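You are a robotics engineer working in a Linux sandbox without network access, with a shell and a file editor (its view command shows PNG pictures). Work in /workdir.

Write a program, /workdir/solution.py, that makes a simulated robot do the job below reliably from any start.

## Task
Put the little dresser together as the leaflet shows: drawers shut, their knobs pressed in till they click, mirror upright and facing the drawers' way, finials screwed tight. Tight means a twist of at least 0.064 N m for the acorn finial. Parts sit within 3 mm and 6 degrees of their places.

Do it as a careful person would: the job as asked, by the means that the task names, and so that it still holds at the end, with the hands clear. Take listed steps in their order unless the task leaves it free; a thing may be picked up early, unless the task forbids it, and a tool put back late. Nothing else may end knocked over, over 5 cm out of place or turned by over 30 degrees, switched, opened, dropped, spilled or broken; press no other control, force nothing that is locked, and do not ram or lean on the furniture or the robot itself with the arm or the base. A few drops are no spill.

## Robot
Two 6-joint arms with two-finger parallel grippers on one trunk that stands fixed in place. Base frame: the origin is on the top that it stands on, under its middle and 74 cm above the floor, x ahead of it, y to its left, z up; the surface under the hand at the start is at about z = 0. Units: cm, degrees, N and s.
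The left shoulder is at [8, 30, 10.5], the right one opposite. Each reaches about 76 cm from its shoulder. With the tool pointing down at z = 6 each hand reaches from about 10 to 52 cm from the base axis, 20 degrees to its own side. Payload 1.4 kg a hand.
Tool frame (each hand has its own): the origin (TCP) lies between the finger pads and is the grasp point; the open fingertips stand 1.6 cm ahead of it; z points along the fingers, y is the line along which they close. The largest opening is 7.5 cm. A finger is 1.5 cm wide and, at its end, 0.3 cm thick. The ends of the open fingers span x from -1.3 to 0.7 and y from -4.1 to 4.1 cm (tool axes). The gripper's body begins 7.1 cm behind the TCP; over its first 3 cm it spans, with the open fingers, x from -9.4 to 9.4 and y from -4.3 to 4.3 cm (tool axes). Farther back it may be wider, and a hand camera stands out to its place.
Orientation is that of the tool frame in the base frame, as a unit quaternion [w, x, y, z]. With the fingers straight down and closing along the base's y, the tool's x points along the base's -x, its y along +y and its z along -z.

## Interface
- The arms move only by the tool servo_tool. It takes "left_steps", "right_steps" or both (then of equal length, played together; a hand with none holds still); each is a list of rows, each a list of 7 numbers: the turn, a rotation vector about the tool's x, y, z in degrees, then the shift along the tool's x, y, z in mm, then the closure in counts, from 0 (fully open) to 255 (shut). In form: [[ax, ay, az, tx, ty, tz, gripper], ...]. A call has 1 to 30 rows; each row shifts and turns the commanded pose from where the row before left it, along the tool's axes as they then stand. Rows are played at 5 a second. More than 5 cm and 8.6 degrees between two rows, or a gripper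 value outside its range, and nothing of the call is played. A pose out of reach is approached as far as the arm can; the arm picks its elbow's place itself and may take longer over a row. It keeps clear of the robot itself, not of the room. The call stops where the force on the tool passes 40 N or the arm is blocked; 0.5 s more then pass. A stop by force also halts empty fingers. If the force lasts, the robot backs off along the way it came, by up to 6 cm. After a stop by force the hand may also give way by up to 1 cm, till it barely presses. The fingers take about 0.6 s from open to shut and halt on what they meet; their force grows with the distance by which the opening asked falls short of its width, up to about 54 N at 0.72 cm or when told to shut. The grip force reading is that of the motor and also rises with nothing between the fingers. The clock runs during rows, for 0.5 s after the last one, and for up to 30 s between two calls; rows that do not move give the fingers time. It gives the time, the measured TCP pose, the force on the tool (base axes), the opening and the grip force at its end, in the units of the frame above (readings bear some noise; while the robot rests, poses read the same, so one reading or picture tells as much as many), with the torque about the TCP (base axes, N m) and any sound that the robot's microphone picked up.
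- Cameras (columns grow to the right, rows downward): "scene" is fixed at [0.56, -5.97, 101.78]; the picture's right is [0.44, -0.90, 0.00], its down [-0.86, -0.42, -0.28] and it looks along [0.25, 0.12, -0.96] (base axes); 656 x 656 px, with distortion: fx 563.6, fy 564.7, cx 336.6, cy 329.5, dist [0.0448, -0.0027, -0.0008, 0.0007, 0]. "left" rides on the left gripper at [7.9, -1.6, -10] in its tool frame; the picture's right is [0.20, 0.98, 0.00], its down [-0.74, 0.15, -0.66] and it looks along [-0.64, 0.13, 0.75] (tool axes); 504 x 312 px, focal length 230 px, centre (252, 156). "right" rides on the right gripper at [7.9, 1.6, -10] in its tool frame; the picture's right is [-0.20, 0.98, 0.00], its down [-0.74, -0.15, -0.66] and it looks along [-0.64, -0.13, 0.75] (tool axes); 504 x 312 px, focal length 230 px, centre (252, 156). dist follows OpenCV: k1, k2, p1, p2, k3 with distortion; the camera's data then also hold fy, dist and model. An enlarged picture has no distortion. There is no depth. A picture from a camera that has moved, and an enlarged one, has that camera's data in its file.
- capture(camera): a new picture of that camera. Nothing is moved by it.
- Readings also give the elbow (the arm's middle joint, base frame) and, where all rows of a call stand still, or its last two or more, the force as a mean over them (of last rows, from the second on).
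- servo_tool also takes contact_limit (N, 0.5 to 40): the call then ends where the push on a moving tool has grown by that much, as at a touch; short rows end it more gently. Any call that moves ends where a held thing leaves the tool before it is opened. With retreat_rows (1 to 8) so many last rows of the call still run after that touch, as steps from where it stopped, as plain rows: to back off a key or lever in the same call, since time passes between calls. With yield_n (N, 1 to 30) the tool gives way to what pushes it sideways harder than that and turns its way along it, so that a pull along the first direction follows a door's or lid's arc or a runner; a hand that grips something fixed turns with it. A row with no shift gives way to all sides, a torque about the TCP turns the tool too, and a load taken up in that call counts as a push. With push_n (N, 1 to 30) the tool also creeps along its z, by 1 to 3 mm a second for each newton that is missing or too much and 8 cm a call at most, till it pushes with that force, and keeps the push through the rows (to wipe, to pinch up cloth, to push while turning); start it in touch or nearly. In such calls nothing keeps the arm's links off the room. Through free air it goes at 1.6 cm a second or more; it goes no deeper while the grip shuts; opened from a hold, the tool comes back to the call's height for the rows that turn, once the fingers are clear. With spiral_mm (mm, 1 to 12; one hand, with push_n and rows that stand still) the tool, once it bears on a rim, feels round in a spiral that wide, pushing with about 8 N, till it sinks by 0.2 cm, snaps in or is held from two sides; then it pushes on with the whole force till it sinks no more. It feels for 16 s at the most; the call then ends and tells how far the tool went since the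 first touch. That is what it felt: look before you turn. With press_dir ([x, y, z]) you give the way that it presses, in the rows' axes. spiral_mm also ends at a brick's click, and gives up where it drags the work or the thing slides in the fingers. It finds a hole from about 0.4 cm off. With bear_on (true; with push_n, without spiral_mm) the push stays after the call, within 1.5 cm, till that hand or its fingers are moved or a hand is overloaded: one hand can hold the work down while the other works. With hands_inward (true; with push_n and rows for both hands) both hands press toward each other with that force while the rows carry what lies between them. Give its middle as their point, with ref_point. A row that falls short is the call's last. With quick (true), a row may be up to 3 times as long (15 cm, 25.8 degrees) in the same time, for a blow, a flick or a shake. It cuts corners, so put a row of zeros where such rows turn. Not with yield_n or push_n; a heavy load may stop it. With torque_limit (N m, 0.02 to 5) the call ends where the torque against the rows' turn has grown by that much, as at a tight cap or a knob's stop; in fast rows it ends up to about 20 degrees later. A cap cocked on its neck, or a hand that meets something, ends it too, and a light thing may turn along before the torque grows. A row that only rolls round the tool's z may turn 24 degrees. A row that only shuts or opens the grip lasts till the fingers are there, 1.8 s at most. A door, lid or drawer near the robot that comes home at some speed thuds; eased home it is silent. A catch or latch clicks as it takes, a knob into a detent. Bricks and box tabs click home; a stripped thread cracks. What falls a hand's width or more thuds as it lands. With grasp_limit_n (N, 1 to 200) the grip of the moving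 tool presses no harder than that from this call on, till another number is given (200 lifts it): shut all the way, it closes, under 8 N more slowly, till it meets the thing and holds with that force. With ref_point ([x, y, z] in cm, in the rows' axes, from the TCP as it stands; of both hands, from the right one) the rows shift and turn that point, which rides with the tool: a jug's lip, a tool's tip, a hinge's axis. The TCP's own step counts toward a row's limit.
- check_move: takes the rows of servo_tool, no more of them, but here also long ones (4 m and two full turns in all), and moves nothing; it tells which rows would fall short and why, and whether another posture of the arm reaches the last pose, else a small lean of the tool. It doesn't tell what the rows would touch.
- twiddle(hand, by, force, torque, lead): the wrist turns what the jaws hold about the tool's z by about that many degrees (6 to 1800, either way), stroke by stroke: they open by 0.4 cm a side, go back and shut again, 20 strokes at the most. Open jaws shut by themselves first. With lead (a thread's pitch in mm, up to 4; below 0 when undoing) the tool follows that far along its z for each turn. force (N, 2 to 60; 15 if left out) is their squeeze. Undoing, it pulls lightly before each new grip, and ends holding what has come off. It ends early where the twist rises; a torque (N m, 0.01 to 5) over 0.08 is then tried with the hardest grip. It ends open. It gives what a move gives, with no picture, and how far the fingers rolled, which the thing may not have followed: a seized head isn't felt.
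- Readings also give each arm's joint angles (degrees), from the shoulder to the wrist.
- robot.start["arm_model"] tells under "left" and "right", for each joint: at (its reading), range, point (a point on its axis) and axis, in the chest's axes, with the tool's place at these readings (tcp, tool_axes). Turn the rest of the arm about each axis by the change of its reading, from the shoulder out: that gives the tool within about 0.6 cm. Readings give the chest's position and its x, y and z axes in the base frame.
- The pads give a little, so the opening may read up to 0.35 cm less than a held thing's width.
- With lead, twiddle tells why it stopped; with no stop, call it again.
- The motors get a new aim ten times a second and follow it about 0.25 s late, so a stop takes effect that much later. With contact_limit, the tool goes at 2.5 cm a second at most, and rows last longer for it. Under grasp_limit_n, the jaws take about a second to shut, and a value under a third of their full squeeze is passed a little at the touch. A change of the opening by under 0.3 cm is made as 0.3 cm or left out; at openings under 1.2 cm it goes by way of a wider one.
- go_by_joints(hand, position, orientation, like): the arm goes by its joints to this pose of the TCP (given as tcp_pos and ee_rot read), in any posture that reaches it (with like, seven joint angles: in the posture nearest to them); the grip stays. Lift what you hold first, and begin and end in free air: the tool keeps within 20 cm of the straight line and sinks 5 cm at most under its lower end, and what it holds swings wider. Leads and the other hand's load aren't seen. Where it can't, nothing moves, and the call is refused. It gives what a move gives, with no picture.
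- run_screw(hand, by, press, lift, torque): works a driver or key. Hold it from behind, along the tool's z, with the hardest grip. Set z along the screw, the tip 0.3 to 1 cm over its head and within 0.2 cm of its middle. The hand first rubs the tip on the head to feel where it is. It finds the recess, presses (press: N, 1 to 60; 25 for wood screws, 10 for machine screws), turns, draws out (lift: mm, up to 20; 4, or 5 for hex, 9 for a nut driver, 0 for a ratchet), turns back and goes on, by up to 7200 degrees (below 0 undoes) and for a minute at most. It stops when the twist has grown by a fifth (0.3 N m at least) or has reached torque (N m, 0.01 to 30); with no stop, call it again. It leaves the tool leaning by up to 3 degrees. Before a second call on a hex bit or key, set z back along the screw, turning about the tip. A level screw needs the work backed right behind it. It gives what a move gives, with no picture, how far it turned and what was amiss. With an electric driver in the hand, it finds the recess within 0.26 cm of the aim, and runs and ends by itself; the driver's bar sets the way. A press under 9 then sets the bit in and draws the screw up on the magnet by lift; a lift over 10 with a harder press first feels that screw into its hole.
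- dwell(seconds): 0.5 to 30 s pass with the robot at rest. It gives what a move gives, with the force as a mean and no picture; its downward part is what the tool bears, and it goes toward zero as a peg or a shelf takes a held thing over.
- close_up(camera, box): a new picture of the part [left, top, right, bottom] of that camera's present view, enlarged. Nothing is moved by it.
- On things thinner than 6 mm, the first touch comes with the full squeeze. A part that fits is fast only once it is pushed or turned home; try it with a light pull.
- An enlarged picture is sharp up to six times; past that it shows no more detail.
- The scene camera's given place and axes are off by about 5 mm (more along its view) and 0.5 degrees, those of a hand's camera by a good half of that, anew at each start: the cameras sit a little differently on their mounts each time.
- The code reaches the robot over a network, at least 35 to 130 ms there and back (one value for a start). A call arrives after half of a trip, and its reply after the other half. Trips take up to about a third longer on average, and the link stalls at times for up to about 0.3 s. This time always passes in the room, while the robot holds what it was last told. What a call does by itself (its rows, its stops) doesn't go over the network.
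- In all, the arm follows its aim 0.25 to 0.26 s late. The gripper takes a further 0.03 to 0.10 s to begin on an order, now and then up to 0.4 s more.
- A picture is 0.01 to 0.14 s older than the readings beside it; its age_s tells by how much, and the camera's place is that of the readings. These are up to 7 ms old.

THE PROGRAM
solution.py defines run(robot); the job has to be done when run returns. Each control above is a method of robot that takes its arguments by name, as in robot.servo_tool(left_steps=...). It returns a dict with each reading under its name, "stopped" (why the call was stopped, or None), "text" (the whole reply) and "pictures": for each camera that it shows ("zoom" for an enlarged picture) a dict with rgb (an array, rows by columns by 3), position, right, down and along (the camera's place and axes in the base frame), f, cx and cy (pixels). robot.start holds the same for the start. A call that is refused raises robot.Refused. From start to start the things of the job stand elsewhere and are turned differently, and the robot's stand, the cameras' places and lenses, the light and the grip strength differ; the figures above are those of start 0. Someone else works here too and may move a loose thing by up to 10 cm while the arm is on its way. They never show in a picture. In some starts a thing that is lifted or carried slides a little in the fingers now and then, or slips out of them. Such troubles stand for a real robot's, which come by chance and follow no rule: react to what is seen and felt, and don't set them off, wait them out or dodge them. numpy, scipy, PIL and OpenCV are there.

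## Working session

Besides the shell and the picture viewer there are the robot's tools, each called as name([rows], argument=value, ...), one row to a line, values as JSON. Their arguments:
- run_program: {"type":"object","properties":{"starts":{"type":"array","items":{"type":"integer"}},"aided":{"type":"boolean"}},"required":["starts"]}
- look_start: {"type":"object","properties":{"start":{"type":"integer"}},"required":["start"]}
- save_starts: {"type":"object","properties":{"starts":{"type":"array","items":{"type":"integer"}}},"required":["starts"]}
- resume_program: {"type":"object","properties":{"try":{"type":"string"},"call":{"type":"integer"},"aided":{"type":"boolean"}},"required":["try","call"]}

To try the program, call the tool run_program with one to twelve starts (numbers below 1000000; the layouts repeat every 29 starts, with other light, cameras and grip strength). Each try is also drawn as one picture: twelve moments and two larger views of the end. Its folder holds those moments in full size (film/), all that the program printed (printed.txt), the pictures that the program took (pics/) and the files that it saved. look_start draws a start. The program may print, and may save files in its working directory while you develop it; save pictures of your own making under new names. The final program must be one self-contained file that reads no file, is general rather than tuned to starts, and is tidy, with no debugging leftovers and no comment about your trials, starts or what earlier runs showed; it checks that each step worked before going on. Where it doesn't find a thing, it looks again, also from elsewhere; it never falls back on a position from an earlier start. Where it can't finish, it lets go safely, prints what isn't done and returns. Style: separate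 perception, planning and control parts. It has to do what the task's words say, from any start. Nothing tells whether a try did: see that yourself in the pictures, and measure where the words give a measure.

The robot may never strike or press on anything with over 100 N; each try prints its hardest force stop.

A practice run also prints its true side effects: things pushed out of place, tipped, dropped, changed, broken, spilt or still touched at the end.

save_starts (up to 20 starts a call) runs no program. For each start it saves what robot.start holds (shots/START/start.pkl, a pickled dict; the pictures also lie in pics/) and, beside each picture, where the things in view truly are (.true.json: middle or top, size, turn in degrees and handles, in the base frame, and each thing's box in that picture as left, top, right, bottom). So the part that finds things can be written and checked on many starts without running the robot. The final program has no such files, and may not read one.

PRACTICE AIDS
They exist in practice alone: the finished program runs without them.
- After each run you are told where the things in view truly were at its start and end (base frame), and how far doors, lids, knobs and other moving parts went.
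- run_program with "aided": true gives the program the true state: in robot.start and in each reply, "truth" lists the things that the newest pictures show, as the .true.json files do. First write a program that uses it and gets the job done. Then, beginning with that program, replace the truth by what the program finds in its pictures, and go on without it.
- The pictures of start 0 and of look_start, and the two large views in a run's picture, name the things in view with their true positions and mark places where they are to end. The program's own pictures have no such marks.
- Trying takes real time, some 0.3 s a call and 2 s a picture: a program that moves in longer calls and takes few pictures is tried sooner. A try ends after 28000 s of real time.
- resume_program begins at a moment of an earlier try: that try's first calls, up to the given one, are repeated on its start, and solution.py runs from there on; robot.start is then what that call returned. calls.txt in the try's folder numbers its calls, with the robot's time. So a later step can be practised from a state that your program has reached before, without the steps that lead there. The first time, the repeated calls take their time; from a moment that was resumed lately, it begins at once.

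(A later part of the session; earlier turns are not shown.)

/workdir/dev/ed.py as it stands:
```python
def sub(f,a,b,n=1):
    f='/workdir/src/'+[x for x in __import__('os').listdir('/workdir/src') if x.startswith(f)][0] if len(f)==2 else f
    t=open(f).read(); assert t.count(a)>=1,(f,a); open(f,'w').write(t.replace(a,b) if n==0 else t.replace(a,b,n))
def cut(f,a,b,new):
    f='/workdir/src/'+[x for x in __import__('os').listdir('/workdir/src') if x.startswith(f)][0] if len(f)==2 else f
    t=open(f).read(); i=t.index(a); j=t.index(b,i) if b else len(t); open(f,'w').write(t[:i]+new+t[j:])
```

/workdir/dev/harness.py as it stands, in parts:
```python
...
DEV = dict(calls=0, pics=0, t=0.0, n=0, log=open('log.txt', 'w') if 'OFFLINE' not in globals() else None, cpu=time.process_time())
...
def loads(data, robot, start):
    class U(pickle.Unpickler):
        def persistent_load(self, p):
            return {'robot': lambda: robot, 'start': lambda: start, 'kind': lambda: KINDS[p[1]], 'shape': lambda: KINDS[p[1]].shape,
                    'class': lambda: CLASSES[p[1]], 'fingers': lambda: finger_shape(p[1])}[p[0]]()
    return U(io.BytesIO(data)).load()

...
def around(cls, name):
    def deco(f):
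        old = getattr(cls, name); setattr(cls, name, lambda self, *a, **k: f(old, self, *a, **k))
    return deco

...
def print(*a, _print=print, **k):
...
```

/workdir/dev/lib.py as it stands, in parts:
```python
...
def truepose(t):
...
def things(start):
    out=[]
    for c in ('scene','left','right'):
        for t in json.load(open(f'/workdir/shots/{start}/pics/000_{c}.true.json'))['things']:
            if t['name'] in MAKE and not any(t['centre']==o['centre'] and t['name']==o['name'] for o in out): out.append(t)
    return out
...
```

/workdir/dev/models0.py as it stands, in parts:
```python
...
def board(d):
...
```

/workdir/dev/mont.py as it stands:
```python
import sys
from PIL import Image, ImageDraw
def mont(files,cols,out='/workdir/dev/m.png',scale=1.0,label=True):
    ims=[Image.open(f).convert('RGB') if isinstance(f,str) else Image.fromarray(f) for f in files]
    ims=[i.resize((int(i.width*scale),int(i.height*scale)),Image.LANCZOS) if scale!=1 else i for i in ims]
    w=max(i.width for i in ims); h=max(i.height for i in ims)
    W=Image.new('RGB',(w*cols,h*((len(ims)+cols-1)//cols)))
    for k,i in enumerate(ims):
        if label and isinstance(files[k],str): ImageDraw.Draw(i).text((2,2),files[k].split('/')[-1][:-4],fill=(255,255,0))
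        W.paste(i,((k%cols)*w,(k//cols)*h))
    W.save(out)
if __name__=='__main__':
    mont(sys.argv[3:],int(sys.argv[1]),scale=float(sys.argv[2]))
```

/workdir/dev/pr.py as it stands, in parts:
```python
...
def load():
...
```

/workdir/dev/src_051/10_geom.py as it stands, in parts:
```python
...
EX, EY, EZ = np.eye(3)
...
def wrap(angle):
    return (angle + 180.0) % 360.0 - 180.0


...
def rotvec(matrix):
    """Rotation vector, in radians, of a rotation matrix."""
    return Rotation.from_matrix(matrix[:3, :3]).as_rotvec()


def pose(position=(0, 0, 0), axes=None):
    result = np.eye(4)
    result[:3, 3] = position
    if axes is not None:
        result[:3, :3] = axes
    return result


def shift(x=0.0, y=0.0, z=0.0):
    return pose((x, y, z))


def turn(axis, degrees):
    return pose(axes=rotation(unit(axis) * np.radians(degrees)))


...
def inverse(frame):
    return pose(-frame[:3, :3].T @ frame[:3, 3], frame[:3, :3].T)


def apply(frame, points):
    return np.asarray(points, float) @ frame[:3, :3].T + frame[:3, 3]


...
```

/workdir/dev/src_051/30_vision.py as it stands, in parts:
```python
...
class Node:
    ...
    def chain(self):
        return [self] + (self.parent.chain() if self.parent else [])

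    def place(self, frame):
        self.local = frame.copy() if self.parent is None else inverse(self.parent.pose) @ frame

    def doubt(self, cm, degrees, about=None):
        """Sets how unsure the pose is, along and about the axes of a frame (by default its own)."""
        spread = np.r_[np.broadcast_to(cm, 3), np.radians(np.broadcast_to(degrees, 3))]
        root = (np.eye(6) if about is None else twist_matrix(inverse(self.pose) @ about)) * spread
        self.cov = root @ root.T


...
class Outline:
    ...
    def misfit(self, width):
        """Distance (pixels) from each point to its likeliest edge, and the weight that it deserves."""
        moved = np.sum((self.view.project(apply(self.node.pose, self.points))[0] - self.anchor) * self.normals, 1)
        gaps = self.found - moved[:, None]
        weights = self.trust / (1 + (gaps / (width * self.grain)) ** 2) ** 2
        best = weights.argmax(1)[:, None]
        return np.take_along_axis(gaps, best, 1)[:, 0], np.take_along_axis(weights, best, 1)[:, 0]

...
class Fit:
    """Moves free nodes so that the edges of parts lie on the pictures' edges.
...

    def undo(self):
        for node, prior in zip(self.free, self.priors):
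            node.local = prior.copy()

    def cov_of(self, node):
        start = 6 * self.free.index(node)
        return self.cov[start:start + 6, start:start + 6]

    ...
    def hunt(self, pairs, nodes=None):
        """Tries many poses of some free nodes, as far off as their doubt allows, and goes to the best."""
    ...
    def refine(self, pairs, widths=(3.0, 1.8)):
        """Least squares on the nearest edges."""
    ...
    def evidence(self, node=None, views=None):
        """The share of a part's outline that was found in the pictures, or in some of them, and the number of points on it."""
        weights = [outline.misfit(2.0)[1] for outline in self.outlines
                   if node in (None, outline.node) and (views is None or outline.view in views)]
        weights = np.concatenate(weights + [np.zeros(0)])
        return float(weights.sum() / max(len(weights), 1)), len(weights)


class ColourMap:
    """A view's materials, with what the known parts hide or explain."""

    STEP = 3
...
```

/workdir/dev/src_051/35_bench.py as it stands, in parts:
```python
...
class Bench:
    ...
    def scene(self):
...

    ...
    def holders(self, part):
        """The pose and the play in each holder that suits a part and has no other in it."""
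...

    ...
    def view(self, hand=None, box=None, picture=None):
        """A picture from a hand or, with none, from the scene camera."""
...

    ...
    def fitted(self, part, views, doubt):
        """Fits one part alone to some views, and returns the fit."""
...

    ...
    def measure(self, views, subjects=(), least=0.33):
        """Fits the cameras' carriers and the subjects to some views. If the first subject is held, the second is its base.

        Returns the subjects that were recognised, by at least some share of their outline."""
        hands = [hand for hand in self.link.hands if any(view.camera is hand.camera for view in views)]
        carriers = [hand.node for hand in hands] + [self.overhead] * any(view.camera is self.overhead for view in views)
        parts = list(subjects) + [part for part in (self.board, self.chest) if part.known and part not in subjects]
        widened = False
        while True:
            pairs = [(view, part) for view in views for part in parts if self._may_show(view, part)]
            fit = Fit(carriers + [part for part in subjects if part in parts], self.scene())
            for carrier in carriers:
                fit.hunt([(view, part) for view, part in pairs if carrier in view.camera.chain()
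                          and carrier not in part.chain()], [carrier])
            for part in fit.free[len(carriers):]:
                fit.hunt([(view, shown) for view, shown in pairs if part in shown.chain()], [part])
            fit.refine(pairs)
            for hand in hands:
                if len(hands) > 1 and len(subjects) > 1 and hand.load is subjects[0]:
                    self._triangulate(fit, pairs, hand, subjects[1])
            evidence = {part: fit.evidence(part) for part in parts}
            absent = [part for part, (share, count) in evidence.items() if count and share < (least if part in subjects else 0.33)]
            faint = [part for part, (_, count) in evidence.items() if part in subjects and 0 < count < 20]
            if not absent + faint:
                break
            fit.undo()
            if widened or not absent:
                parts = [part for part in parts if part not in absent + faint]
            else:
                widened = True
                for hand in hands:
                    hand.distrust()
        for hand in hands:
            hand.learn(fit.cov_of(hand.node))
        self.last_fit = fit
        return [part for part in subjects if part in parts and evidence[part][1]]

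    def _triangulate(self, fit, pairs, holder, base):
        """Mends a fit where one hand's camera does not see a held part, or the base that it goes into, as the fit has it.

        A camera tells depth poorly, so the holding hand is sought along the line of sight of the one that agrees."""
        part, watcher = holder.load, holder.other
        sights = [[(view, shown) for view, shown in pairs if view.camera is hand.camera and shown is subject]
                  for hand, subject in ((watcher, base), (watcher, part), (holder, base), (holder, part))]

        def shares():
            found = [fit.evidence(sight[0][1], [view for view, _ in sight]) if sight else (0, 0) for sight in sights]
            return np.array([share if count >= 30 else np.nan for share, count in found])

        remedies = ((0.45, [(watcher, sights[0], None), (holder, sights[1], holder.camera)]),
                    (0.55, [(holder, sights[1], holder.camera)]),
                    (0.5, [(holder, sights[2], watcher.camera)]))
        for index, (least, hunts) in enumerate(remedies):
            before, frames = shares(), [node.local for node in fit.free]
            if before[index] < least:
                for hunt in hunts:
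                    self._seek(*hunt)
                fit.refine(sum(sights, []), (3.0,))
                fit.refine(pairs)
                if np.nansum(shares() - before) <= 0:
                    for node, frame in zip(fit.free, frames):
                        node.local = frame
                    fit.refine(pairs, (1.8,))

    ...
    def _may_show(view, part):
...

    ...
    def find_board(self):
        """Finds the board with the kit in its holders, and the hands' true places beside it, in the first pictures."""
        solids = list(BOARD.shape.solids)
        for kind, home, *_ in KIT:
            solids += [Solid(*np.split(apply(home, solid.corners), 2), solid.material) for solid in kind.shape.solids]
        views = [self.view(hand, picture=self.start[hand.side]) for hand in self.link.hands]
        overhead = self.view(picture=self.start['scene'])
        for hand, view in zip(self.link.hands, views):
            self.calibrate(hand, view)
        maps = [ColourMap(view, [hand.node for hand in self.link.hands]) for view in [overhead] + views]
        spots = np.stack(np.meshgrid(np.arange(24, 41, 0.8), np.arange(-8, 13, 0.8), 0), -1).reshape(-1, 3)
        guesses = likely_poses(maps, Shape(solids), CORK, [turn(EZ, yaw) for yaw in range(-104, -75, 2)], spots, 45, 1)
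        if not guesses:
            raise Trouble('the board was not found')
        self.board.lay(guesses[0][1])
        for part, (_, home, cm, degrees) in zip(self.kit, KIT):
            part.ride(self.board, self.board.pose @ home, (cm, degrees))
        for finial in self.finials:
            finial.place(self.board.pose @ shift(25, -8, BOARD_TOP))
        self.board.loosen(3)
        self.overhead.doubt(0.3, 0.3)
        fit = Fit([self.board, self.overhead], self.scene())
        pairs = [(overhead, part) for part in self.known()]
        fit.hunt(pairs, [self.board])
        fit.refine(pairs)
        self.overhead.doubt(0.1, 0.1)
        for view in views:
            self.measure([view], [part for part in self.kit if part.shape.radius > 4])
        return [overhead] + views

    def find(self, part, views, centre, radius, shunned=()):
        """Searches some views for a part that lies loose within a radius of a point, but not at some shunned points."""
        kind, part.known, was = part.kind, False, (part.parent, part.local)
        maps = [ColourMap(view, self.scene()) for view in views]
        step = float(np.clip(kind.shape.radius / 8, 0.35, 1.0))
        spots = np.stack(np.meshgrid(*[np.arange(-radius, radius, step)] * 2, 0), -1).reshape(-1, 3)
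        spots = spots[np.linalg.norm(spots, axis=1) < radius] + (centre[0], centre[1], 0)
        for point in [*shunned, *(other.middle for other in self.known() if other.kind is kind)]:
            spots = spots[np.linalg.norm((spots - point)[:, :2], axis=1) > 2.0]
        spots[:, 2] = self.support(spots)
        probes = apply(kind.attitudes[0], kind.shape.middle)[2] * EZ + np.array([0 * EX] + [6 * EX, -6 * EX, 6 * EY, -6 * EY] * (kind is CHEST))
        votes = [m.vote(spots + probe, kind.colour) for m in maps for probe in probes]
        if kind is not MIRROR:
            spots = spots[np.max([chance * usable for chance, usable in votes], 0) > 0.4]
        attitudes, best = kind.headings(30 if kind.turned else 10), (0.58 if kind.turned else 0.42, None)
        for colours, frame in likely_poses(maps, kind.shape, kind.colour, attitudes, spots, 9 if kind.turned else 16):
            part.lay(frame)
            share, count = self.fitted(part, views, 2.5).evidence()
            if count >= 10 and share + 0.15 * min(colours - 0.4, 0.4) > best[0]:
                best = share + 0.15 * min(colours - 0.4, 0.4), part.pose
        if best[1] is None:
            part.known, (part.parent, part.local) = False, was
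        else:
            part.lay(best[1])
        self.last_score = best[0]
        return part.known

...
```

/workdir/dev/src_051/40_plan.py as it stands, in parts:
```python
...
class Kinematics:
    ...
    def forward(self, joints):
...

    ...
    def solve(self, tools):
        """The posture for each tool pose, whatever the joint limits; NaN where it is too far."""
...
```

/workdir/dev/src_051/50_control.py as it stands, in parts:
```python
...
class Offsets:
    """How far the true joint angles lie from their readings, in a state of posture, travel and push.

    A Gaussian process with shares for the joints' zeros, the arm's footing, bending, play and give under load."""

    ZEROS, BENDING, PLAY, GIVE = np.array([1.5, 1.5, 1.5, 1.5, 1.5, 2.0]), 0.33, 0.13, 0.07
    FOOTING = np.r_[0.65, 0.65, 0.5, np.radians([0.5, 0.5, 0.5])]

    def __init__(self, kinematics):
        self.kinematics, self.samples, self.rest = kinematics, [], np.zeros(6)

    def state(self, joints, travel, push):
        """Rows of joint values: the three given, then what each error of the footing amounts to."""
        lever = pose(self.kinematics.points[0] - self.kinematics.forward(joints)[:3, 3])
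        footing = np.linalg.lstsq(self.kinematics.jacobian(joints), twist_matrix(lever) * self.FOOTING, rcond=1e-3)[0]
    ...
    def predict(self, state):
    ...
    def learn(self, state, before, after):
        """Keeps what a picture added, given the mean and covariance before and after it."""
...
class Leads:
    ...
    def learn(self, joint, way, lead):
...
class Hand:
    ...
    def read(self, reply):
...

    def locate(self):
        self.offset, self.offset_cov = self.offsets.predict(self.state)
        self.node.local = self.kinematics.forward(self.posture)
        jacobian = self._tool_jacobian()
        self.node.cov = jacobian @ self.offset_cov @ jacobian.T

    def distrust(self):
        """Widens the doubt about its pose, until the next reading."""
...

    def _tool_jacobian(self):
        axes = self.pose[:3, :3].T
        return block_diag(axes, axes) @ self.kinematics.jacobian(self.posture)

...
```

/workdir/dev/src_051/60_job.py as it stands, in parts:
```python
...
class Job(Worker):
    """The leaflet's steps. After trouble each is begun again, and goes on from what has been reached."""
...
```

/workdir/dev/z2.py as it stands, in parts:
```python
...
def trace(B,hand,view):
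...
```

```bash
cd /workdir/dev; cp -r ../src src_052; cat > e61.py <<'EOF'
from ed import *
sub('30','''    def undo(self):
        for node, prior in zip(self.free, self.priors):
            node.local = prior.copy()
''','''    def frames(self):
        return [node.local for node in self.free]

    def undo(self, frames=None):
        """Sets the free nodes back, to some frames of theirs or to where they began."""
        for node, frame in zip(self.free, frames or self.priors):
            node.local = frame.copy()
''')
sub('30','''        return float(weights.sum() / max(len(weights), 1)), len(weights)
''','''        return float(weights.sum() / max(len(weights), 1)), len(weights)

    def merit(self):
        """How many more points of the outlines were found than chance would give."""
        return sum(max(np.sum(outline.misfit(2.0)[1] - 0.35), 0) for outline in self.outlines)
''')
cut('35','''        hands = [hand for hand in self.link.hands if any(view.camera is hand.camera for view in views)]
        carriers =''','''    def _triangulate(''','''        hands = [hand for hand in self.link.hands if any(view.camera is hand.camera for view in views)]
        parts, widened = list(dict.fromkeys([*subjects, *(part for part in (self.board, self.chest) if part.known)])), False

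        def unseen(candidates, floor, points):
            found = [(part, *fit.evidence(part)) for part in parts if part in candidates]
            return [part for part, share, count in found if count and (share < floor or count < points)]

        while True:
            fit = self._fit(views, hands, parts, subjects)
            if hands and not widened and unseen(subjects, least, 0) + unseen(parts, 0.33, 0):
                frames, merit = fit.frames(), fit.merit()
                fit.undo()
                for hand in hands:
                    hand.distrust()
                wider = self._fit(views, hands, parts, subjects)
                if wider.merit() > 1.15 * merit + 8:
                    fit, widened = wider, True
                else:
                    for hand in hands:
                        hand.locate()
                    fit.undo(frames)
            dropped = unseen(subjects, least, 20) or unseen(parts, 0.33, 0)
            if not dropped:
                break
            fit.undo()
            parts = [part for part in parts if part not in dropped]
        seen = [part for part in subjects if fit.evidence(part)[1]]
        for hand in hands:
            hand.learn(fit.cov_of(hand.node))
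        self.last_fit = fit
        return seen

    def _fit(self, views, hands, parts, subjects):
        """Fits the cameras' carriers, and those of some parts that are subjects, to what some views show of them all."""
        carriers = [hand.node for hand in hands] + [self.overhead] * any(view.camera is self.overhead for view in views)
        pairs = [(view, part) for view in views for part in parts if self._may_show(view, part)]
        fit = Fit(carriers + [part for part in subjects if part in parts], self.scene())
        for carrier in carriers:
            fit.hunt([(view, part) for view, part in pairs if carrier in view.camera.chain() and carrier not in part.chain()], [carrier])
        for part in fit.free[len(carriers):]:
            fit.hunt([(view, shown) for view, shown in pairs if part in shown.chain()], [part])
        fit.refine(pairs)
        for hand in hands:
            if len(hands) > 1 and len(subjects) > 1 and hand.load is subjects[0]:
                self._triangulate(fit, pairs, hand, subjects[1])
        return fit

''')
sub('35','''            before, frames = shares(), [node.local for node in fit.free]
''','''            before, frames = shares(), fit.frames()
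''')
sub('35','''                    for node, frame in zip(fit.free, frames):
                        node.local = frame
''','''                    fit.undo(frames)
''')
sub('35','''            self.measure([view], [part for part in self.kit if part.shape.radius > 4])
''','''            self.measure([view], [part for part in self.kit if part.shape.radius > 4], 0.52)
''')
EOF
cat ed.py; python3 e61.py; grep -n "def _triangulate" ../src/35_bench.py; python3 s15.py 53 82 111 24 8 37 13 42 5 34
cat > s17.py <<'EOF'
from lib import *
class R:
    class Refused(Exception): pass
    def __init__(s,st): s.start=pickle.load(open(f'/workdir/shots/{st}/start.pkl','rb'))
out=[]
for st in [int(a) for a in sys.argv[2:] if a.isdigit()]:
    job=DEV['job']=Job(R(st)); B=job.bench; T=things(st)
    tr=[truepose(t) for t in T if 'board' in t['name']]
    views=B.find_board(); e=(B.board.pose-tr[0])[:3,3]
    out.append((st,B.board.pose,tr[0],[(h.pose,h.kinematics.forward(h.joints)) for h in job.link.hands]))
pickle.dump(out,open(sys.argv[1],'wb'))
EOF
(python3 s17.py /tmp/a.pk $(seq 0 28) &  python3 s17.py /tmp/b.pk 29 30 31 32 33 34 35 36 37 38 39 40 41 42 43 51 53 80 82 111 $(seq 100 109); wait)
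cat > s18.py <<'EOF'
from lib import *
D=pickle.load(open('/tmp/a.pk','rb'))+pickle.load(open('/tmp/b.pk','rb'))
e=np.array([(b-t)[:2,3] for _,b,t,_ in D]); print('rms',np.sqrt((e**2).mean(0)),'max',np.abs(e).max(0))
for back in (0,5,10,15,20):
    d=np.array([np.mean([(apply(p,(0,0,-back))-apply(r,(0,0,-back)))[:2] for p,r in H],0) for _,_,_,H in D])
    k=(d*e).sum(0)/(d*d).sum(0); r=e-k*d; print(back,'mean d',d.mean(0),'k',k,'rms',np.sqrt((r**2).mean(0)),'max',np.abs(r).max(0))
EOF
python3 s18.py
```

```text
def sub(f,a,b,n=1):
    f='/workdir/src/'+[x for x in __import__('os').listdir('/workdir/src') if x.startswith(f)][0] if len(f)==2 else f
    t=open(f).read(); assert t.count(a)>=1,(f,a); open(f,'w').write(t.replace(a,b) if n==0 else t.replace(a,b,n))
def cut(f,a,b,new):
    f='/workdir/src/'+[x for x in __import__('os').listdir('/workdir/src') if x.startswith(f)][0] if len(f)==2 else f
    t=open(f).read(); i=t.index(a); j=t.index(b,i) if b else len(t); open(f,'w').write(t[:i]+new+t[j:])
222:    def _triangulate(self, fit, pairs, holder, base):
53 l mv 1.3/1.6 all 0.88/462 board 0.81/142 seen 1 off [ 2 -2  2  0 -2 -2] | r mv 3.7/8.5 all 0.36/160 board 0.36/160 seen 0 off [ 0  2  6  0  1 -3]
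82 l mv 0.7/1.7 all 0.88/459 board 0.81/139 seen 1 off [ 0 -1  1  0 -2  0] | r mv 0.1/0.4 all 0.77/123 board 0.77/123 seen 0 off [0 0 0 0 0 0]
111 l mv 0.6/1.6 all 0.87/452 board 0.79/138 seen 1 off [ 1  0  0  1 -2 -2] | r mv 3.6/2.6 all 0.55/160 board 0.55/160 seen 0 off [ 2 -6  2  2  1 -2]
24 l mv 1.6/1.4 all 0.88/472 board 0.79/152 seen 1 off [ 1 -3  4  0 -1 -1] | r mv 1.0/3.9 all 0.71/321 board 0.74/150 seen 1 off [ 1  4 -4  4 -1 -2]
8 l mv 0.9/2.3 all 0.90/387 board 0.83/135 seen 1 off [-2  0  0  0  1  1] | r mv 1.5/2.9 all 0.60/373 board 0.62/95 seen 1 off [-1  3 -1  0 -1  3]
37 l mv 0.5/2.5 all 0.89/381 board 0.82/134 seen 1 off [-1 -1  1  0  2  0] | r mv 1.5/3.6 all 0.57/391 board 0.70/108 seen 1 off [0 2 1 0 0 3]
13 l mv 0.4/4.8 all 0.91/386 board 0.83/136 seen 1 off [ 0 -3  4 -5  1  2] | r mv 1.4/4.7 all 0.65/360 board 0.85/93 seen 1 off [-1  3 -1  0  0 -3]
42 l mv 0.4/4.9 all 0.85/394 board 0.77/140 seen 1 off [-1 -4  4 -5  1  2] | r mv 1.1/4.9 all 0.68/364 board 0.86/93 seen 1 off [-1  2  0  1  0 -3]
5 l mv 0.6/2.5 all 0.82/480 board 0.75/160 seen 1 off [ 1 -1  1  0 -1  1] | r mv 0.4/3.7 all 0.77/443 board 0.77/160 seen 2 off [ 1 -3  2 -2 -2 -4]
34 l mv 0.9/2.1 all 0.84/480 board 0.75/160 seen 1 off [ 1 -2  1  0 -1  1] | r mv 0.8/3.5 all 0.76/436 board 0.76/160 seen 2 off [ 1 -3  2 -1 -1 -4]
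rms [0.58 0.52] max [2.03 1.34]
0 mean d [-0.08  0.02] k [0.99 0.94] rms [0.26 0.12] max [0.95 0.43]
5 mean d [-0.08  0.03] k [1.05 0.94] rms [0.26 0.12] max [1.09 0.46]
10 mean d [-0.07  0.03] k [1.02 0.91] rms [0.31 0.14] max [1.29 0.45]
15 mean d [-0.07  0.04] k [0.91 0.86] rms [0.37 0.18] max [1.5  0.42]
20 mean d [-0.06  0.05] k [0.75 0.8 ] rms [0.43 0.22] max [1.66 0.44]
```

```bash
cd /workdir/dev; cat > s19.py <<'EOF'
from lib import *
D=pickle.load(open('/tmp/a.pk','rb'))+pickle.load(open('/tmp/b.pk','rb'))
for k in (0,1):
    E=np.array([np.r_[((t@inverse(b)@H[k][0])-H[k][1])[:3,3],np.degrees(rotvec(t@inverse(b)@H[k][0]@inverse(H[k][1])))] for st,b,t,H in D if st%29!=24])
    print(k,'mean',E.mean(0),'std',E.std(0),'max',np.abs(E).max(0))
# whole runs: errors of the hands in the true frame, over the postures met
import glob
for run in ('052_start22','052_start32','052_start38','052_start39','052_start40','052_start51','052_start36'):
    st=int(run.split('start')[1]); tr=[truepose(t) for t in things(st) if 'board' in t['name']][0]
    files=sorted(glob.glob(f'/workdir/runs/{run}/m*.pkl'))[5::12]; E=[[],[]]; Q=[[],[]]
    for f in files:
        job,views,_=loads(open(f,'rb').read(),None,None); W=tr@inverse(job.bench.board.pose)
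        for k,h in enumerate(job.link.hands):
            if np.sqrt(np.trace(h.node.cov[:3,:3]))<0.25:
                r=h.kinematics.forward(h.joints); E[k].append(np.r_[((W@h.pose)-r)[:3,3],np.degrees(rotvec(W@h.pose@inverse(r)))]); Q[k].append(wrap(h.kinematics.solve(W@h.pose)-h.joints))
    for k in (0,1): print(st,k,len(E[k]),'pos mean',np.mean(E[k],0)[:3].round(1),'std',np.std(E[k],0)[:3].round(1),'joint median',np.nanmedian(Q[k],0).round(1),'std',np.nanstd(Q[k],0).round(1))
EOF
python3 s19.py
```

```text
0 mean [-0.13 -0.07  0.31  0.04 -0.19  0.35] std [0.19 0.09 0.11 1.05 1.94 2.2 ] max [0.48 0.41 0.57 2.28 4.51 5.47]
1 mean [-0.09  0.03  0.12 -0.17  0.18 -0.09] std [0.23 0.15 0.4  1.09 1.78 3.03] max [0.96 0.59 1.4  2.57 4.01 7.18]
22 0 9 pos mean [-1.3 -0.6  0.7] std [0.3 0.3 0.4] joint median [-2.1 -1.8  1.2  0.   0.1  3.4] std [1.2 1.5 0.7 1.4 1.  1.4]
22 1 8 pos mean [ 0.3 -0.4 -0.6] std [0.4 0.3 0.7] joint median [-1.6  3.4 -2.8  3.8  1.3 -1.9] std [0.9 0.4 1.6 1.9 1.4 0.6]
32 0 13 pos mean [-0.1  0.3  0.1] std [0.1 0.2 0.2] joint median [ 0.3 -0.6  0.4  0.5 -0.1  0.9] std [0.3 0.2 0.5 0.4 0.3 0.2]
32 1 10 pos mean [-0.  -0.8 -0.3] std [0.4 0.5 0.4] joint median [-1.1  2.4 -3.5  5.3 -0.6 -4. ] std [0.3 0.9 1.5 1.3 0.4 0.6]
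38 0 11 pos mean [-0.4 -0.1  0.2] std [0.2 0.2 0.2] joint median [ 0.4 -1.7  0.9 -0.1 -0.5  5.2] std [0.7 0.5 0.5 0.7 0.5 0.6]
38 1 9 pos mean [ 0.1  0.2 -0. ] std [0.1 0.1 0.1] joint median [ 0.6 -0.7  0.6 -1.3 -1.1  0.5] std [0.2 0.2 0.3 0.2 0.2 0.1]
39 0 9 pos mean [ 0.1  0.2 -0.1] std [0.2 0.2 0.3] joint median [ 0.2  0.   0.3  0.   0.1 -1.7] std [0.3 0.3 0.5 0.4 0.5 0.2]
39 1 8 pos mean [ 0.3 -0.6 -0.5] std [0.2 0.2 0.5] joint median [-0.8  2.8 -3.3  4.4 -0.1  0. ] std [0.2 0.4 1.1 0.6 0.1 0.2]
40 0 15 pos mean [-0.  0.  0.] std [0.3 0.1 0.2] joint median [-1.1  0.3  0.   0.2  2.4 -2. ] std [0.4 0.4 0.3 0.5 0.3 0.4]
40 1 15 pos mean [ 0.3 -0.2 -0.1] std [0.2 0.2 0.4] joint median [-0.7  1.3 -1.9  2.1  1.   3.8] std [0.4 0.5 1.1 0.8 0.5 0.6]
51 0 9 pos mean [-0.9 -0.8  0.2] std [0.4 0.3 0.6] joint median [-2.  -1.2  1.3 -0.7 -0.1  3.2] std [1.3 1.7 1.2 1.8 1.4 1.5]
51 1 10 pos mean [ 0.4 -1.1 -0.3] std [0.8 0.6 0.4] joint median [-1.8  3.  -3.2  5.1  1.1 -1.4] std [0.5 2.  2.6 1.5 0.5 0.5]
36 0 15 pos mean [ 0.   0.7 -0.5] std [0.3 0.6 0.4] joint median [ 1.8  0.4  0.7  0.6 -1.3  1.3] std [0.7 1.  1.2 1.2 0.8 0.8]
36 1 11 pos mean [ 0.2 -0.4 -0. ] std [0.7 1.  0.8] joint median [-1.6  2.4 -0.9  5.2  0.8  4.3] std [2.7 1.8 2.1 2.3 0.7 3.1]
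```

```bash
cd /workdir/dev; cat > e62.py <<'EOF'
from ed import *
sub('50','''    def _tool_jacobian(self):''','''    def start_afresh(self, cm):
        """Forgets its offsets, and takes the tool's place, though not its attitude, to be as read within some cm."""
        self.offsets = Offsets(self.kinematics)
        self.locate()
        self.learn(np.linalg.inv(np.linalg.inv(self.node.cov) + np.diag([cm ** -2] * 3 + [0] * 3)))

    def _tool_jacobian(self):''')
sub('50','np.r_[0.65, 0.65, 0.5,','np.r_[0.5, 0.5, 0.5,')
cut('35','''        for view in views:
            self.measure([view], [part for part in self.kit if part.shape.radius > 4], 0.52)''','''    def find(self''','''        errors = self._place_hands(views, 1.0)
        for node in (self.board, self.overhead) if errors else ():
            node.place(shift(*-0.9 * np.mean(errors, 0)[:2]) @ node.pose)
        self._place_hands(views, 0.35)
        return [overhead] + views

    def _place_hands(self, views, cm):
        """Measures the hands against the kit. Returns how far from their readings those lie that see some of it.

        That is mostly the scene camera's error, which the board shares."""
        errors = []
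        for hand, view in zip(self.link.hands, views):
            hand.start_afresh(cm)
            if self.measure([view], [part for part in self.kit if part.shape.radius > 4], 0.52):
                errors.append((hand.pose - hand.kinematics.forward(hand.joints))[:3, 3])
        return errors

''')
EOF
python3 e62.py; python3 s15.py 53 82 111 24 8 37 13 42 5 36 19| sed 's/ | /\n     /2'
(python3 s16.py $(seq 0 28) > /tmp/a.txt &  python3 s16.py 29 30 31 32 33 34 35 36 37 38 39 40 41 42 43 51 53 80 82 111 $(seq 100 109) > /tmp/b.txt; wait); cat /tmp/a.txt /tmp/b.txt
```

```text
53 l mv 1.3/1.6 all 0.89/463 board 0.81/143 seen 1 off [ 2 -2  2  0 -2 -2] | r mv 1.2/0.7 all 0.79/135 board 0.79/135 seen 0 off [ 2  0  0 -1  0 -1]
     l mv 0.3/1.7 all 0.88/462 board 0.81/142 seen 1 off [ 1  0  0  1 -2 -1] | r mv 1.9/1.6 all 0.67/160 board 0.67/160 seen 0 off [ 2 -2  3  1  0 -1]
82 l mv 0.7/1.7 all 0.88/454 board 0.82/134 seen 1 off [ 0 -1  1  0 -2  0] | r mv 0.1/0.6 all 0.78/121 board 0.78/121 seen 0 off [0 0 0 0 0 0]
     l mv 0.3/1.7 all 0.87/457 board 0.81/137 seen 1 off [ 1  0 -1  1 -2 -1] | r mv 0.3/1.3 all 0.71/107 board 0.71/107 seen 0 off [ 0 -1  1 -1  0  0]
111 l mv 0.6/1.6 all 0.87/452 board 0.79/138 seen 1 off [ 1  0  0  1 -2 -1] | r mv 2.1/1.7 all 0.71/160 board 0.71/160 seen 0 off [ 2 -3  5  0  0 -1]
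     l mv 0.2/1.6 all 0.87/450 board 0.80/136 seen 1 off [ 1  0 -1  1 -2 -1] | r mv 2.6/5.1 all 0.53/160 board 0.53/160 seen 0 off [ 1 -8  7 -3  2  1]
24 l mv 1.5/1.5 all 0.89/468 board 0.81/148 seen 1 off [ 1 -3  4  0 -1 -1] | r mv 1.0/3.7 all 0.71/318 board 0.75/149 seen 1 off [ 1  4 -3  3 -1 -2]
     l mv 0.8/1.6 all 0.89/469 board 0.81/149 seen 1 off [ 1 -1  1  1 -1 -1] | r mv 0.6/2.2 all 0.65/326 board 0.61/151 seen 1 off [ 1  3 -2  2 -1 -1]
8 l mv 0.8/2.3 all 0.90/386 board 0.83/135 seen 1 off [-2  0  0 -1  1  1] | r mv 1.1/4.9 all 0.87/351 board 0.85/79 seen 1 off [ 0 -2  2 -3 -1  3]
     l mv 0.3/2.2 all 0.90/386 board 0.83/135 seen 1 off [-1 -1  1 -1  1  0] | r mv 0.5/4.7 all 0.87/351 board 0.85/79 seen 1 off [ 1 -2  2 -3 -1  2]
37 l mv 0.5/2.4 all 0.89/381 board 0.82/134 seen 1 off [-1 -1  0  0  2  0] | r mv 0.5/4.5 all 0.83/337 board 0.80/81 seen 1 off [ 1 -2  2 -3 -1  2]
     l mv 0.5/2.3 all 0.89/381 board 0.82/134 seen 1 off [-1 -1  1  0  2  0] | r mv 0.4/4.4 all 0.83/336 board 0.80/80 seen 1 off [ 1 -2  2 -3 -1  2]
13 l mv 0.4/4.7 all 0.90/384 board 0.83/135 seen 1 off [ 0 -3  4 -5  1  2] | r mv 0.4/3.8 all 0.89/349 board 0.87/88 seen 1 off [-1 -1  1 -2  1 -2]
     l mv 0.2/4.5 all 0.90/383 board 0.82/135 seen 1 off [ 0 -4  4 -5  1  2] | r mv 0.2/3.6 all 0.89/347 board 0.87/87 seen 1 off [-1 -1  1 -1  1 -2]
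42 l mv 0.5/4.8 all 0.85/394 board 0.76/140 seen 1 off [-1 -4  4 -5  1  2] | r mv 0.3/4.1 all 0.89/347 board 0.86/88 seen 1 off [-1 -1  2 -2  0 -3]
     l mv 0.3/4.6 all 0.84/395 board 0.76/140 seen 1 off [ 0 -4  4 -5  1  2] | r mv 0.1/3.9 all 0.88/350 board 0.86/88 seen 1 off [-1 -1  1 -2  0 -3]
5 l mv 0.6/2.5 all 0.82/480 board 0.75/160 seen 1 off [ 1 -1  1  0 -1  1] | r mv 0.4/3.6 all 0.77/441 board 0.77/160 seen 2 off [ 1 -2  2 -1 -2 -3]
     l mv 0.4/2.5 all 0.81/480 board 0.75/160 seen 1 off [ 1  0  0  0 -1  1] | r mv 0.1/3.7 all 0.78/443 board 0.77/160 seen 2 off [ 1 -2  1 -1 -2 -3]
36 l mv 1.8/3.0 all 0.78/408 board 0.68/141 seen 1 off [ 0  4 -7  3 -1  2] | r mv 0.9/2.5 all 0.81/421 board 0.78/125 seen 1 off [-1  3 -5  3  1  3]
     l mv 0.8/3.0 all 0.80/406 board 0.71/139 seen 1 off [ 1  2 -4  2 -2  2] | r mv 0.4/2.6 all 0.81/431 board 0.78/126 seen 1 off [ 0  1 -1  2  1  2]
19 l mv 2.2/2.0 all 0.86/445 board 0.86/125 seen 1 off [-1 -4  6 -1  2  0] | r mv 1.3/2.8 all 0.74/480 board 0.70/160 seen 1 off [ 1 -1  2  1 -1  0]
     l mv 0.7/2.0 all 0.86/447 board 0.85/127 seen 1 off [-1 -1  1  1  2  0] | r mv 0.1/1.9 all 0.77/480 board 0.75/160 seen 1 off [ 1  1 -1  1 -1  0]
0 [-0.1  0.1  0. ] [0 0 0 0 1 2] [ 0  0 -1  1  1  3] | 1 [ 0.3 -0.2 -0. ] [-1  1 -2  2  1 -2] [ 0 -1  0  0  1 -3]
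2 [-0.   0.1 -0. ] [-1 -2  2 -3  0 -2] [ 1  0 -1  1 -2 -1] | 3 [ 0.1 -0.2 -0. ] [ 0  0 -1  1  0  1] [ 0  2 -2  2  0 -4]
4 [ 0.3 -0.   0. ] [ 0  1 -2  1 -1  1] [ 0 -1  1 -1  0  2] | 5 [-0.   0.1  0. ] [ 1  0  0  0 -1  1] [ 1 -2  1 -1 -2 -3]
6 [ 0.2  0.  -0. ] [ 0  0  0  0 -1  0] [ 1 -1  0  0 -2  2] | 7 [ 0.3  0.  -0. ] [ 1  1 -2  2 -1  3] [ 0  3 -4  4  1  3]
8 [-0.1 -0.2 -0. ] [-1 -1  1 -1  1  0] [ 1 -2  2 -3 -1  2] | 9 [ 0.   0.1 -0. ] [ 1 -1  1 -1 -1  4] [ 0 -1  0 -1 -1  0]
10 [ 0.1  0.  -0. ] [ 0  0  0  1  0 -1] [ 0  2 -4  3  0 -1] | 11 [ 0.2 -0.1  0. ] [-1 -1  0  0  1 -2] [ 0  1 -1  0  1  3]
12 [ 0.3  0.1 -0. ] [ 0  1 -2  2  0 -2] [ 1 -1  0  0 -1  1] | 13 [-0. -0.  0.] [ 0 -4  4 -5  1  2] [-1 -1  1 -1  1 -2]
14 [ 0. -0.  0.] [ 0  3 -4  4  0  1] [ 0  0 -1  0  2  3] | 15 [ 0.3 -0.1 -0. ] [ 0 -1  0  0  1  5] [-1 -1  1 -1  0 -6]
16 [ 0.2  0.  -0. ] [0 0 0 0 0 0] [ 0  0 -1  1  1  1] | 17 [0. 0. 0.] [ 1  1 -1  2 -2 -2] [ 1 -1  1 -2 -2  3]
18 [ 0.2 -0.1 -0. ] [-1  0 -1  1  2 -1] [ 0 -1  0 -1 -2 -4] | 19 [-0.3 -0.  -0. ] [-1 -1  1  1  2  0] [ 1  1 -1  1 -1  0]
20 [-0.1  0.1 -0. ] [ 0  2 -3  4  0 -1] [ 1  0 -1  0 -1  1] | 21 [ 0.2  0.1 -0. ] [ 0  2 -3  3  0 -1] [ 1  1 -1  1 -1  2]
22 [ 0.1 -0.1 -0. ] [ 1 -3  3 -3 -1  0] [-1  3 -3  3  1 -3] | 23 [ 0.4 -0.  -0. ] [ 0  2 -4  4  1  1] [-1  1 -2  2  2  1]
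24 [-1.   0.1 -0. ] [ 1 -1  1  1 -1 -1] [ 1  3 -2  2 -1 -1] | 25 [ 0.1 -0.  -0. ] [ 0  1 -1  1 -1 -1] [0 0 0 0 1 0]
26 [0.  0.1 0. ] [ 0  1 -2  3  1  4] [ 0 -1  1 -1 -1 -1] | 27 [0.2 0.1 0. ] [ 1 -1  1 -1 -1  1] [ 0  0  0 -1  0 -2]
28 [ 0.3 -0.1 -0. ] [ 0  1 -3  2  0 -1] [ 0 -1  1 -2  0 -1] | 
rms [0.27 0.1  0.   0.01 0.01 0.41]
29 [ 0.2 -0.   0. ] [0 0 0 0 1 3] [1 0 0 0 0 3] | 30 [-0.2 -0.2 -0. ] [-1  1 -1  2  1 -2] [-1 -3  3 -4  0 -2]
31 [ 0.1  0.2 -0. ] [ 0 -2  2 -3  0 -2] [ 1 -1  1  0 -2  0] | 32 [ 0.1 -0.1 -0. ] [ 0 -1  0  0  0  2] [ 0  2 -3  2 -1 -4]
33 [ 0.1  0.1 -0. ] [ 0  0 -1  2 -1  1] [ 0 -1  0 -1  0  3] | 34 [0.  0.1 0. ] [ 1  0 -1  1 -1  1] [ 0 -2  1 -1 -1 -3]
35 [ 0.1  0.1 -0. ] [ 0  0  0  0 -1 -1] [ 1  0  0  0 -2  2] | 36 [ 1. -0. -0.] [ 1  2 -4  2 -2  2] [ 0  1 -1  2  1  2]
37 [-0.1 -0.   0. ] [-1 -1  1  0  2  0] [ 1 -2  2 -3 -1  2] | 38 [0.1 0.1 0. ] [ 1 -1  0 -1 -1  4] [ 0 -1  1 -1  0  0]
39 [-0.  -0.1 -0. ] [ 0  0  0  0 -1 -1] [ 0  2 -2  3  0 -1] | 40 [-0.1 -0.1  0. ] [-1  0  0  0  1 -2] [0 0 0 1 1 3]
41 [0.2 0.2 0. ] [ 0  1 -2  2 -1 -3] [ 1 -1  0  0 -1  1] | 42 [-0.1 -0.   0. ] [ 0 -4  4 -5  1  2] [-1 -1  1 -2  0 -3]
43 [ 0.1  0.  -0. ] [ 0  3 -4  5  0  0] [0 0 0 0 2 2] | 51 [-0.  0.  0.] [ 1 -3  4 -4 -1  0] [-1  3 -3  3  1 -3]
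53 [ 0.   0.2 -0. ] [ 1  0  0  1 -2 -1] [ 2 -2  3  1  0 -1] | 80 [ 0.  -0.1  0. ] [ 0 -3  3 -3 -1  0] [-1  2 -3  3  1 -3]
82 [-0.2  0.1  0. ] [ 1  0 -1  1 -2 -1] [ 0 -1  1 -1  0  0] | 111 [ 0.   0.1 -0. ] [ 1  0 -1  1 -2 -1] [ 1 -8  7 -3  2  1]
100 [ 0.1 -0.   0. ] [ 0 -4  4 -4  2  2] [-1 -2  2 -2  1 -2] | 101 [ 0.2 -0.  -0. ] [ 0  3 -4  4 -1  1] [0 0 0 0 2 3]
102 [ 0.1 -0.  -0. ] [ 0 -1  0  0  1  4] [-1 -1  1 -1  0 -6] | 103 [ 0.   0.1 -0. ] [ 0 -1  1  0  0  0] [ 0  1 -1  1  1  2]
104 [ 0.1  0.1 -0. ] [ 1  1 -2  2 -2 -2] [ 1 -1  1 -2 -1  4] | 105 [0.1 0.2 0. ] [-1  0 -1  1  2 -1] [ 0 -1  0 -1 -1 -4]
106 [-0.   0.1 -0. ] [-1  0  0  1  2  1] [ 1  1 -2  1 -1  0] | 107 [0.2 0.1 0. ] [ 0  2 -3  3  0 -1] [ 1  0 -1  0 -1  0]
108 [ 0.1 -0.  -0. ] [ 0  1 -3  3  0  0] [ 1  1 -1  1 -1  2] | 109 [ 0.1 -0.  -0. ] [ 1 -4  4 -4 -1  0] [-1  3 -3  3  1 -2]

rms [0.21 0.1  0.   0.01 0.   0.38]
```

```bash
cd /workdir/dev; cat > e63.py <<'EOF'
from ed import *
cut('35','''        parts, widened = list(''','''        seen = [part for part in subjects if fit.evidence(part)[1]]''','''        parts = list(dict.fromkeys([*subjects, *(part for part in (self.board, self.chest) if part.known)]))

        def unseen(candidates, floor, points=0):
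            found = [(part, *fit.evidence(part)) for part in parts if part in candidates]
            return [part for part, share, count in found if count and (share < floor or count < points)]

        def reset(doubt=1.0):
            fit.undo()
            for hand in hands:
                hand.locate(doubt)

        while True:
            fit = self._fit(views, hands, parts, subjects)
            if hands and unseen(subjects, least) + unseen(parts, 0.33):
                frames, merit = fit.frames(), fit.merit()
                reset(2.5)
                wider = self._fit(views, hands, parts, subjects)
                if wider.merit() > 1.15 * merit + 8:
                    fit = wider
                else:
                    reset()
                    fit.undo(frames)
            dropped = unseen(subjects, least, 20) or unseen(parts, 0.33)
            if not dropped:
                break
            reset()
            parts = [part for part in parts if part not in dropped]
''')
cut('50','''    def locate(self):''','''    def start_afresh''','''    def locate(self, doubt=1.0):
        """Sets its node to where the readings and the offsets put it, with so many times the usual doubt."""
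        self.offset, cov = self.offsets.predict(self.state)
        self.node.local, self.offset_cov = self.kinematics.forward(self.posture), doubt ** 2 * cov
        jacobian = self._tool_jacobian()
        self.node.cov = jacobian @ self.offset_cov @ jacobian.T

''')
cut('35','''        errors = self._place_hands(views, 1.0)''','''        return [overhead] + views''','''        for cm in (1.0, 0.7):
            errors = self._place_hands(views, cm)
            for node in (self.board, self.overhead) if errors else ():
                node.place(shift(*-0.9 * np.mean(errors, 0)[:2]) @ node.pose)
        self._place_hands(views, 0.35)
''')
EOF
python3 e63.py; grep -n distrust ../src/*.py *.py | grep -v "^e[0-9]"; python3 s15.py 53 82 111 24 36 | sed 's/ | l/\n     l/g'
(python3 s16.py $(seq 0 28) > /tmp/a.txt &  python3 s16.py 29 30 31 32 33 34 35 36 37 38 39 40 41 42 43 51 53 80 82 111 $(seq 100 109) > /tmp/b.txt; wait); cat /tmp/a.txt /tmp/b.txt | grep -E "rms|^(24|36) | (24|36) \["
```

```text
53 l mv 1.3/1.6 all 0.89/463 board 0.81/143 seen 1 off [ 2 -2  2  0 -2 -2] | r mv 1.2/0.7 all 0.79/135 board 0.79/135 seen 0 off [ 2  0  0 -1  0 -1]
     l mv 0.3/1.7 all 0.88/462 board 0.81/142 seen 1 off [ 1  0  0  1 -2 -1] | r mv 1.5/2.4 all 0.69/160 board 0.69/160 seen 0 off [ 1 -1  2  1  0  0]
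     l mv 0.2/1.7 all 0.89/459 board 0.81/139 seen 1 off [ 1  0 -1  1 -2  0] | r mv 1.3/3.2 all 0.65/160 board 0.65/160 seen 0 off [0 0 1 2 1 1]
82 l mv 0.7/1.7 all 0.88/454 board 0.82/134 seen 1 off [ 0 -1  1  0 -2  0] | r mv 0.1/0.4 all 0.77/123 board 0.77/123 seen 0 off [0 0 0 0 0 0]
     l mv 0.3/1.7 all 0.88/456 board 0.82/136 seen 1 off [ 1  0 -1  1 -2 -1] | r mv 0.4/0.8 all 0.76/125 board 0.76/125 seen 0 off [ 0  0  0 -1  0  0]
     l mv 0.3/1.7 all 0.88/457 board 0.81/137 seen 1 off [ 1  0 -1  1 -2 -1] | r mv 0.3/1.3 all 0.74/127 board 0.74/127 seen 0 off [ 0 -1  1 -1  0  0]
111 l mv 0.6/1.6 all 0.87/452 board 0.79/138 seen 1 off [ 1  0  0  1 -2 -1] | r mv 0.8/1.1 all 0.67/128 board 0.67/128 seen 0 off [ 1  0  0 -1  0 -1]
     l mv 0.2/1.6 all 0.87/453 board 0.79/139 seen 1 off [ 1  0 -1  1 -2 -1] | r mv 1.7/2.4 all 0.70/160 board 0.70/160 seen 0 off [ 1 -2  3  1  0  0]
     l mv 0.2/1.7 all 0.87/453 board 0.79/138 seen 1 off [ 1  0 -1  1 -2 -1] | r mv 0.4/1.8 all 0.62/104 board 0.62/104 seen 0 off [ 0 -1  1 -2  0  0]
24 l mv 1.5/1.5 all 0.89/468 board 0.81/148 seen 1 off [ 1 -3  4  0 -1 -1] | r mv 1.0/3.7 all 0.71/318 board 0.75/149 seen 1 off [ 1  4 -3  3 -1 -2]
     l mv 0.8/1.5 all 0.88/471 board 0.80/151 seen 1 off [ 1 -1  1  0 -1 -1] | r mv 0.9/3.9 all 0.73/322 board 0.76/149 seen 1 off [ 1  6 -6  5 -1 -1]
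     l mv 0.7/1.6 all 0.89/469 board 0.81/149 seen 1 off [ 0 -1  1  1 -1  0] | r mv 0.3/1.5 all 0.66/335 board 0.61/154 seen 1 off [ 0  1 -1  2  0 -1]
36 l mv 1.8/3.0 all 0.78/408 board 0.68/141 seen 1 off [ 0  4 -7  3 -1  2] | r mv 0.9/2.5 all 0.81/421 board 0.78/125 seen 1 off [-1  3 -5  3  1  3]
     l mv 0.9/3.1 all 0.81/408 board 0.73/142 seen 1 off [ 1  3 -5  3 -1  2] | r mv 0.5/2.5 all 0.81/430 board 0.77/125 seen 1 off [ 0  1 -1  2  1  2]
     l mv 0.7/3.1 all 0.81/405 board 0.72/138 seen 1 off [ 1  2 -4  2 -2  2] | r mv 0.6/2.7 all 0.81/425 board 0.78/126 seen 1 off [ 0  0 -1  2  1  2]
24 [-1.  0. -0.] [ 0 -1  1  1 -1  0] [ 0  1 -1  2  0 -1] | 25 [ 0.1 -0.  -0. ] [ 0  1 -1  1 -1 -1] [0 0 0 0 1 0]
rms [0.25 0.08 0.   0.01 0.01 0.41]
35 [ 0.   0.2 -0. ] [ 0  0  0  0 -1 -1] [ 1  0  0  0 -2  2] | 36 [ 0.8  0.  -0. ] [ 1  2 -4  2 -2  2] [ 0  0 -1  2  1  2]
rms [0.19 0.09 0.   0.01 0.   0.38]
```

```bash
cd /workdir/dev; cat > x1.py <<'EOF'
@around(Bench,'_place_hands')
def _(old,self,views,cm):
    if cm==1.0:
        ov=self.view(picture=self.start['scene']); out=[]
        for part in (self.rail,self.mirror):
            was=part.local; home=self.holders(part)[0][0]; r=[]
            for lean in (0,16,-16):
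                part.place(home @ shift(y=lean / 70) @ turn(EX, lean)); r.append('%.2f'%self.fitted(part,[ov],2).evidence()[0])
            part.local=was; out.append('/'.join(r))
        print('  ',*out,end='  ')
    return []
EOF
(python3 s16.py x1.py $(seq 0 28) > /tmp/a.txt &  python3 s16.py x1.py 29 30 31 32 33 34 35 36 37 38 39 40 41 42 43 51 53 80 82 111 > /tmp/b.txt; wait); cat /tmp/a.txt /tmp/b.txt | sed 's/\[[^]]*\]//g' | paste - - | cut -c1-200
```

```text
   0.64/0.49/0.67 0.61/0.51/0.53  0    |    0.68/0.58/0.65 0.63/0.58/0.31  1   	   0.79/0.88/0.75 0.60/0.51/0.28  2    |    0.68/0.60/0.60 0.61/0.63/0.32  3   
   0.71/0.63/0.64 0.63/0.44/0.52  4    |    0.79/0.67/0.64 0.00/0.00/0.00  5   	   0.67/0.65/0.58 0.66/0.51/0.56  6    |    0.68/0.58/0.48 0.58/0.41/0.47  7   
   0.65/0.64/0.61 0.63/0.54/0.33  8    |    0.77/0.77/0.74 0.60/0.52/0.56  9   	   0.79/0.71/0.62 0.58/0.58/0.53  10    |    0.72/0.52/0.60 0.63/0.54/0.36  11   
   0.73/0.71/0.66 0.72/0.70/0.64  12    |    0.73/0.53/0.62 0.63/0.50/0.30  13   	   0.77/0.62/0.71 0.65/0.57/0.58  14    |    0.66/0.60/0.60 0.55/0.47/0.49  15   
   0.73/0.57/0.66 0.64/0.54/0.32  16    |    0.74/0.57/0.43 0.72/0.58/0.66  17   	   0.67/0.68/0.61 0.63/0.48/0.28  18    |    0.73/0.65/0.60 0.68/0.67/0.66  19   
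   0.66/0.61/0.45 0.57/0.49/0.38  20    |    0.70/0.67/0.54 0.69/0.66/0.54  21   	   0.72/0.62/0.62 0.61/0.48/0.32  22    |    0.67/0.41/0.63 0.61/0.56/0.52  23   
   0.32/0.43/0.36 0.39/0.36/0.34  24    |    0.78/0.54/0.00 0.00/0.00/0.15  25   	   0.67/0.55/0.60 0.70/0.61/0.58  26    |    0.65/0.60/0.48 0.57/0.32/0.34  27   
   0.72/0.62/0.63 0.62/0.53/0.38  28    | 	rms 
   0.76/0.73/0.68 0.70/0.71/0.62  29    |    0.77/0.78/0.71 0.60/0.51/0.50  30   	   0.75/0.69/0.71 0.63/0.50/0.56  31    |    0.46/0.42/0.35 0.29/0.32/0.30  32   
   0.75/0.77/0.69 0.65/0.67/0.58  33    |    0.73/0.72/0.60 0.71/0.72/0.63  34   	   0.77/0.65/0.70 0.69/0.42/0.60  35    |    0.69/0.69/0.63 0.52/0.53/0.33  36   
   0.67/0.69/0.59 0.67/0.71/0.61  37    |    0.77/0.69/0.56 0.72/0.62/0.69  38   	   0.70/0.60/0.57 0.67/0.65/0.51  39    |    0.67/0.60/0.57 0.57/0.54/0.39  40   
   0.69/0.73/0.65 0.56/0.58/0.54  41    |    0.68/0.65/0.56 0.60/0.51/0.35  42   	   0.76/0.71/0.65 0.61/0.50/0.54  43    |    0.58/0.46/0.57 0.61/0.48/0.57  51   
   0.53/0.78/0.40 0.43/0.57/0.18  53    |    0.68/0.65/0.61 0.69/0.47/0.61  80   	   0.40/0.76/0.39 0.59/0.58/0.24  82    |    0.61/0.73/0.52 0.56/0.60/0.14  111   
	rms 
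```

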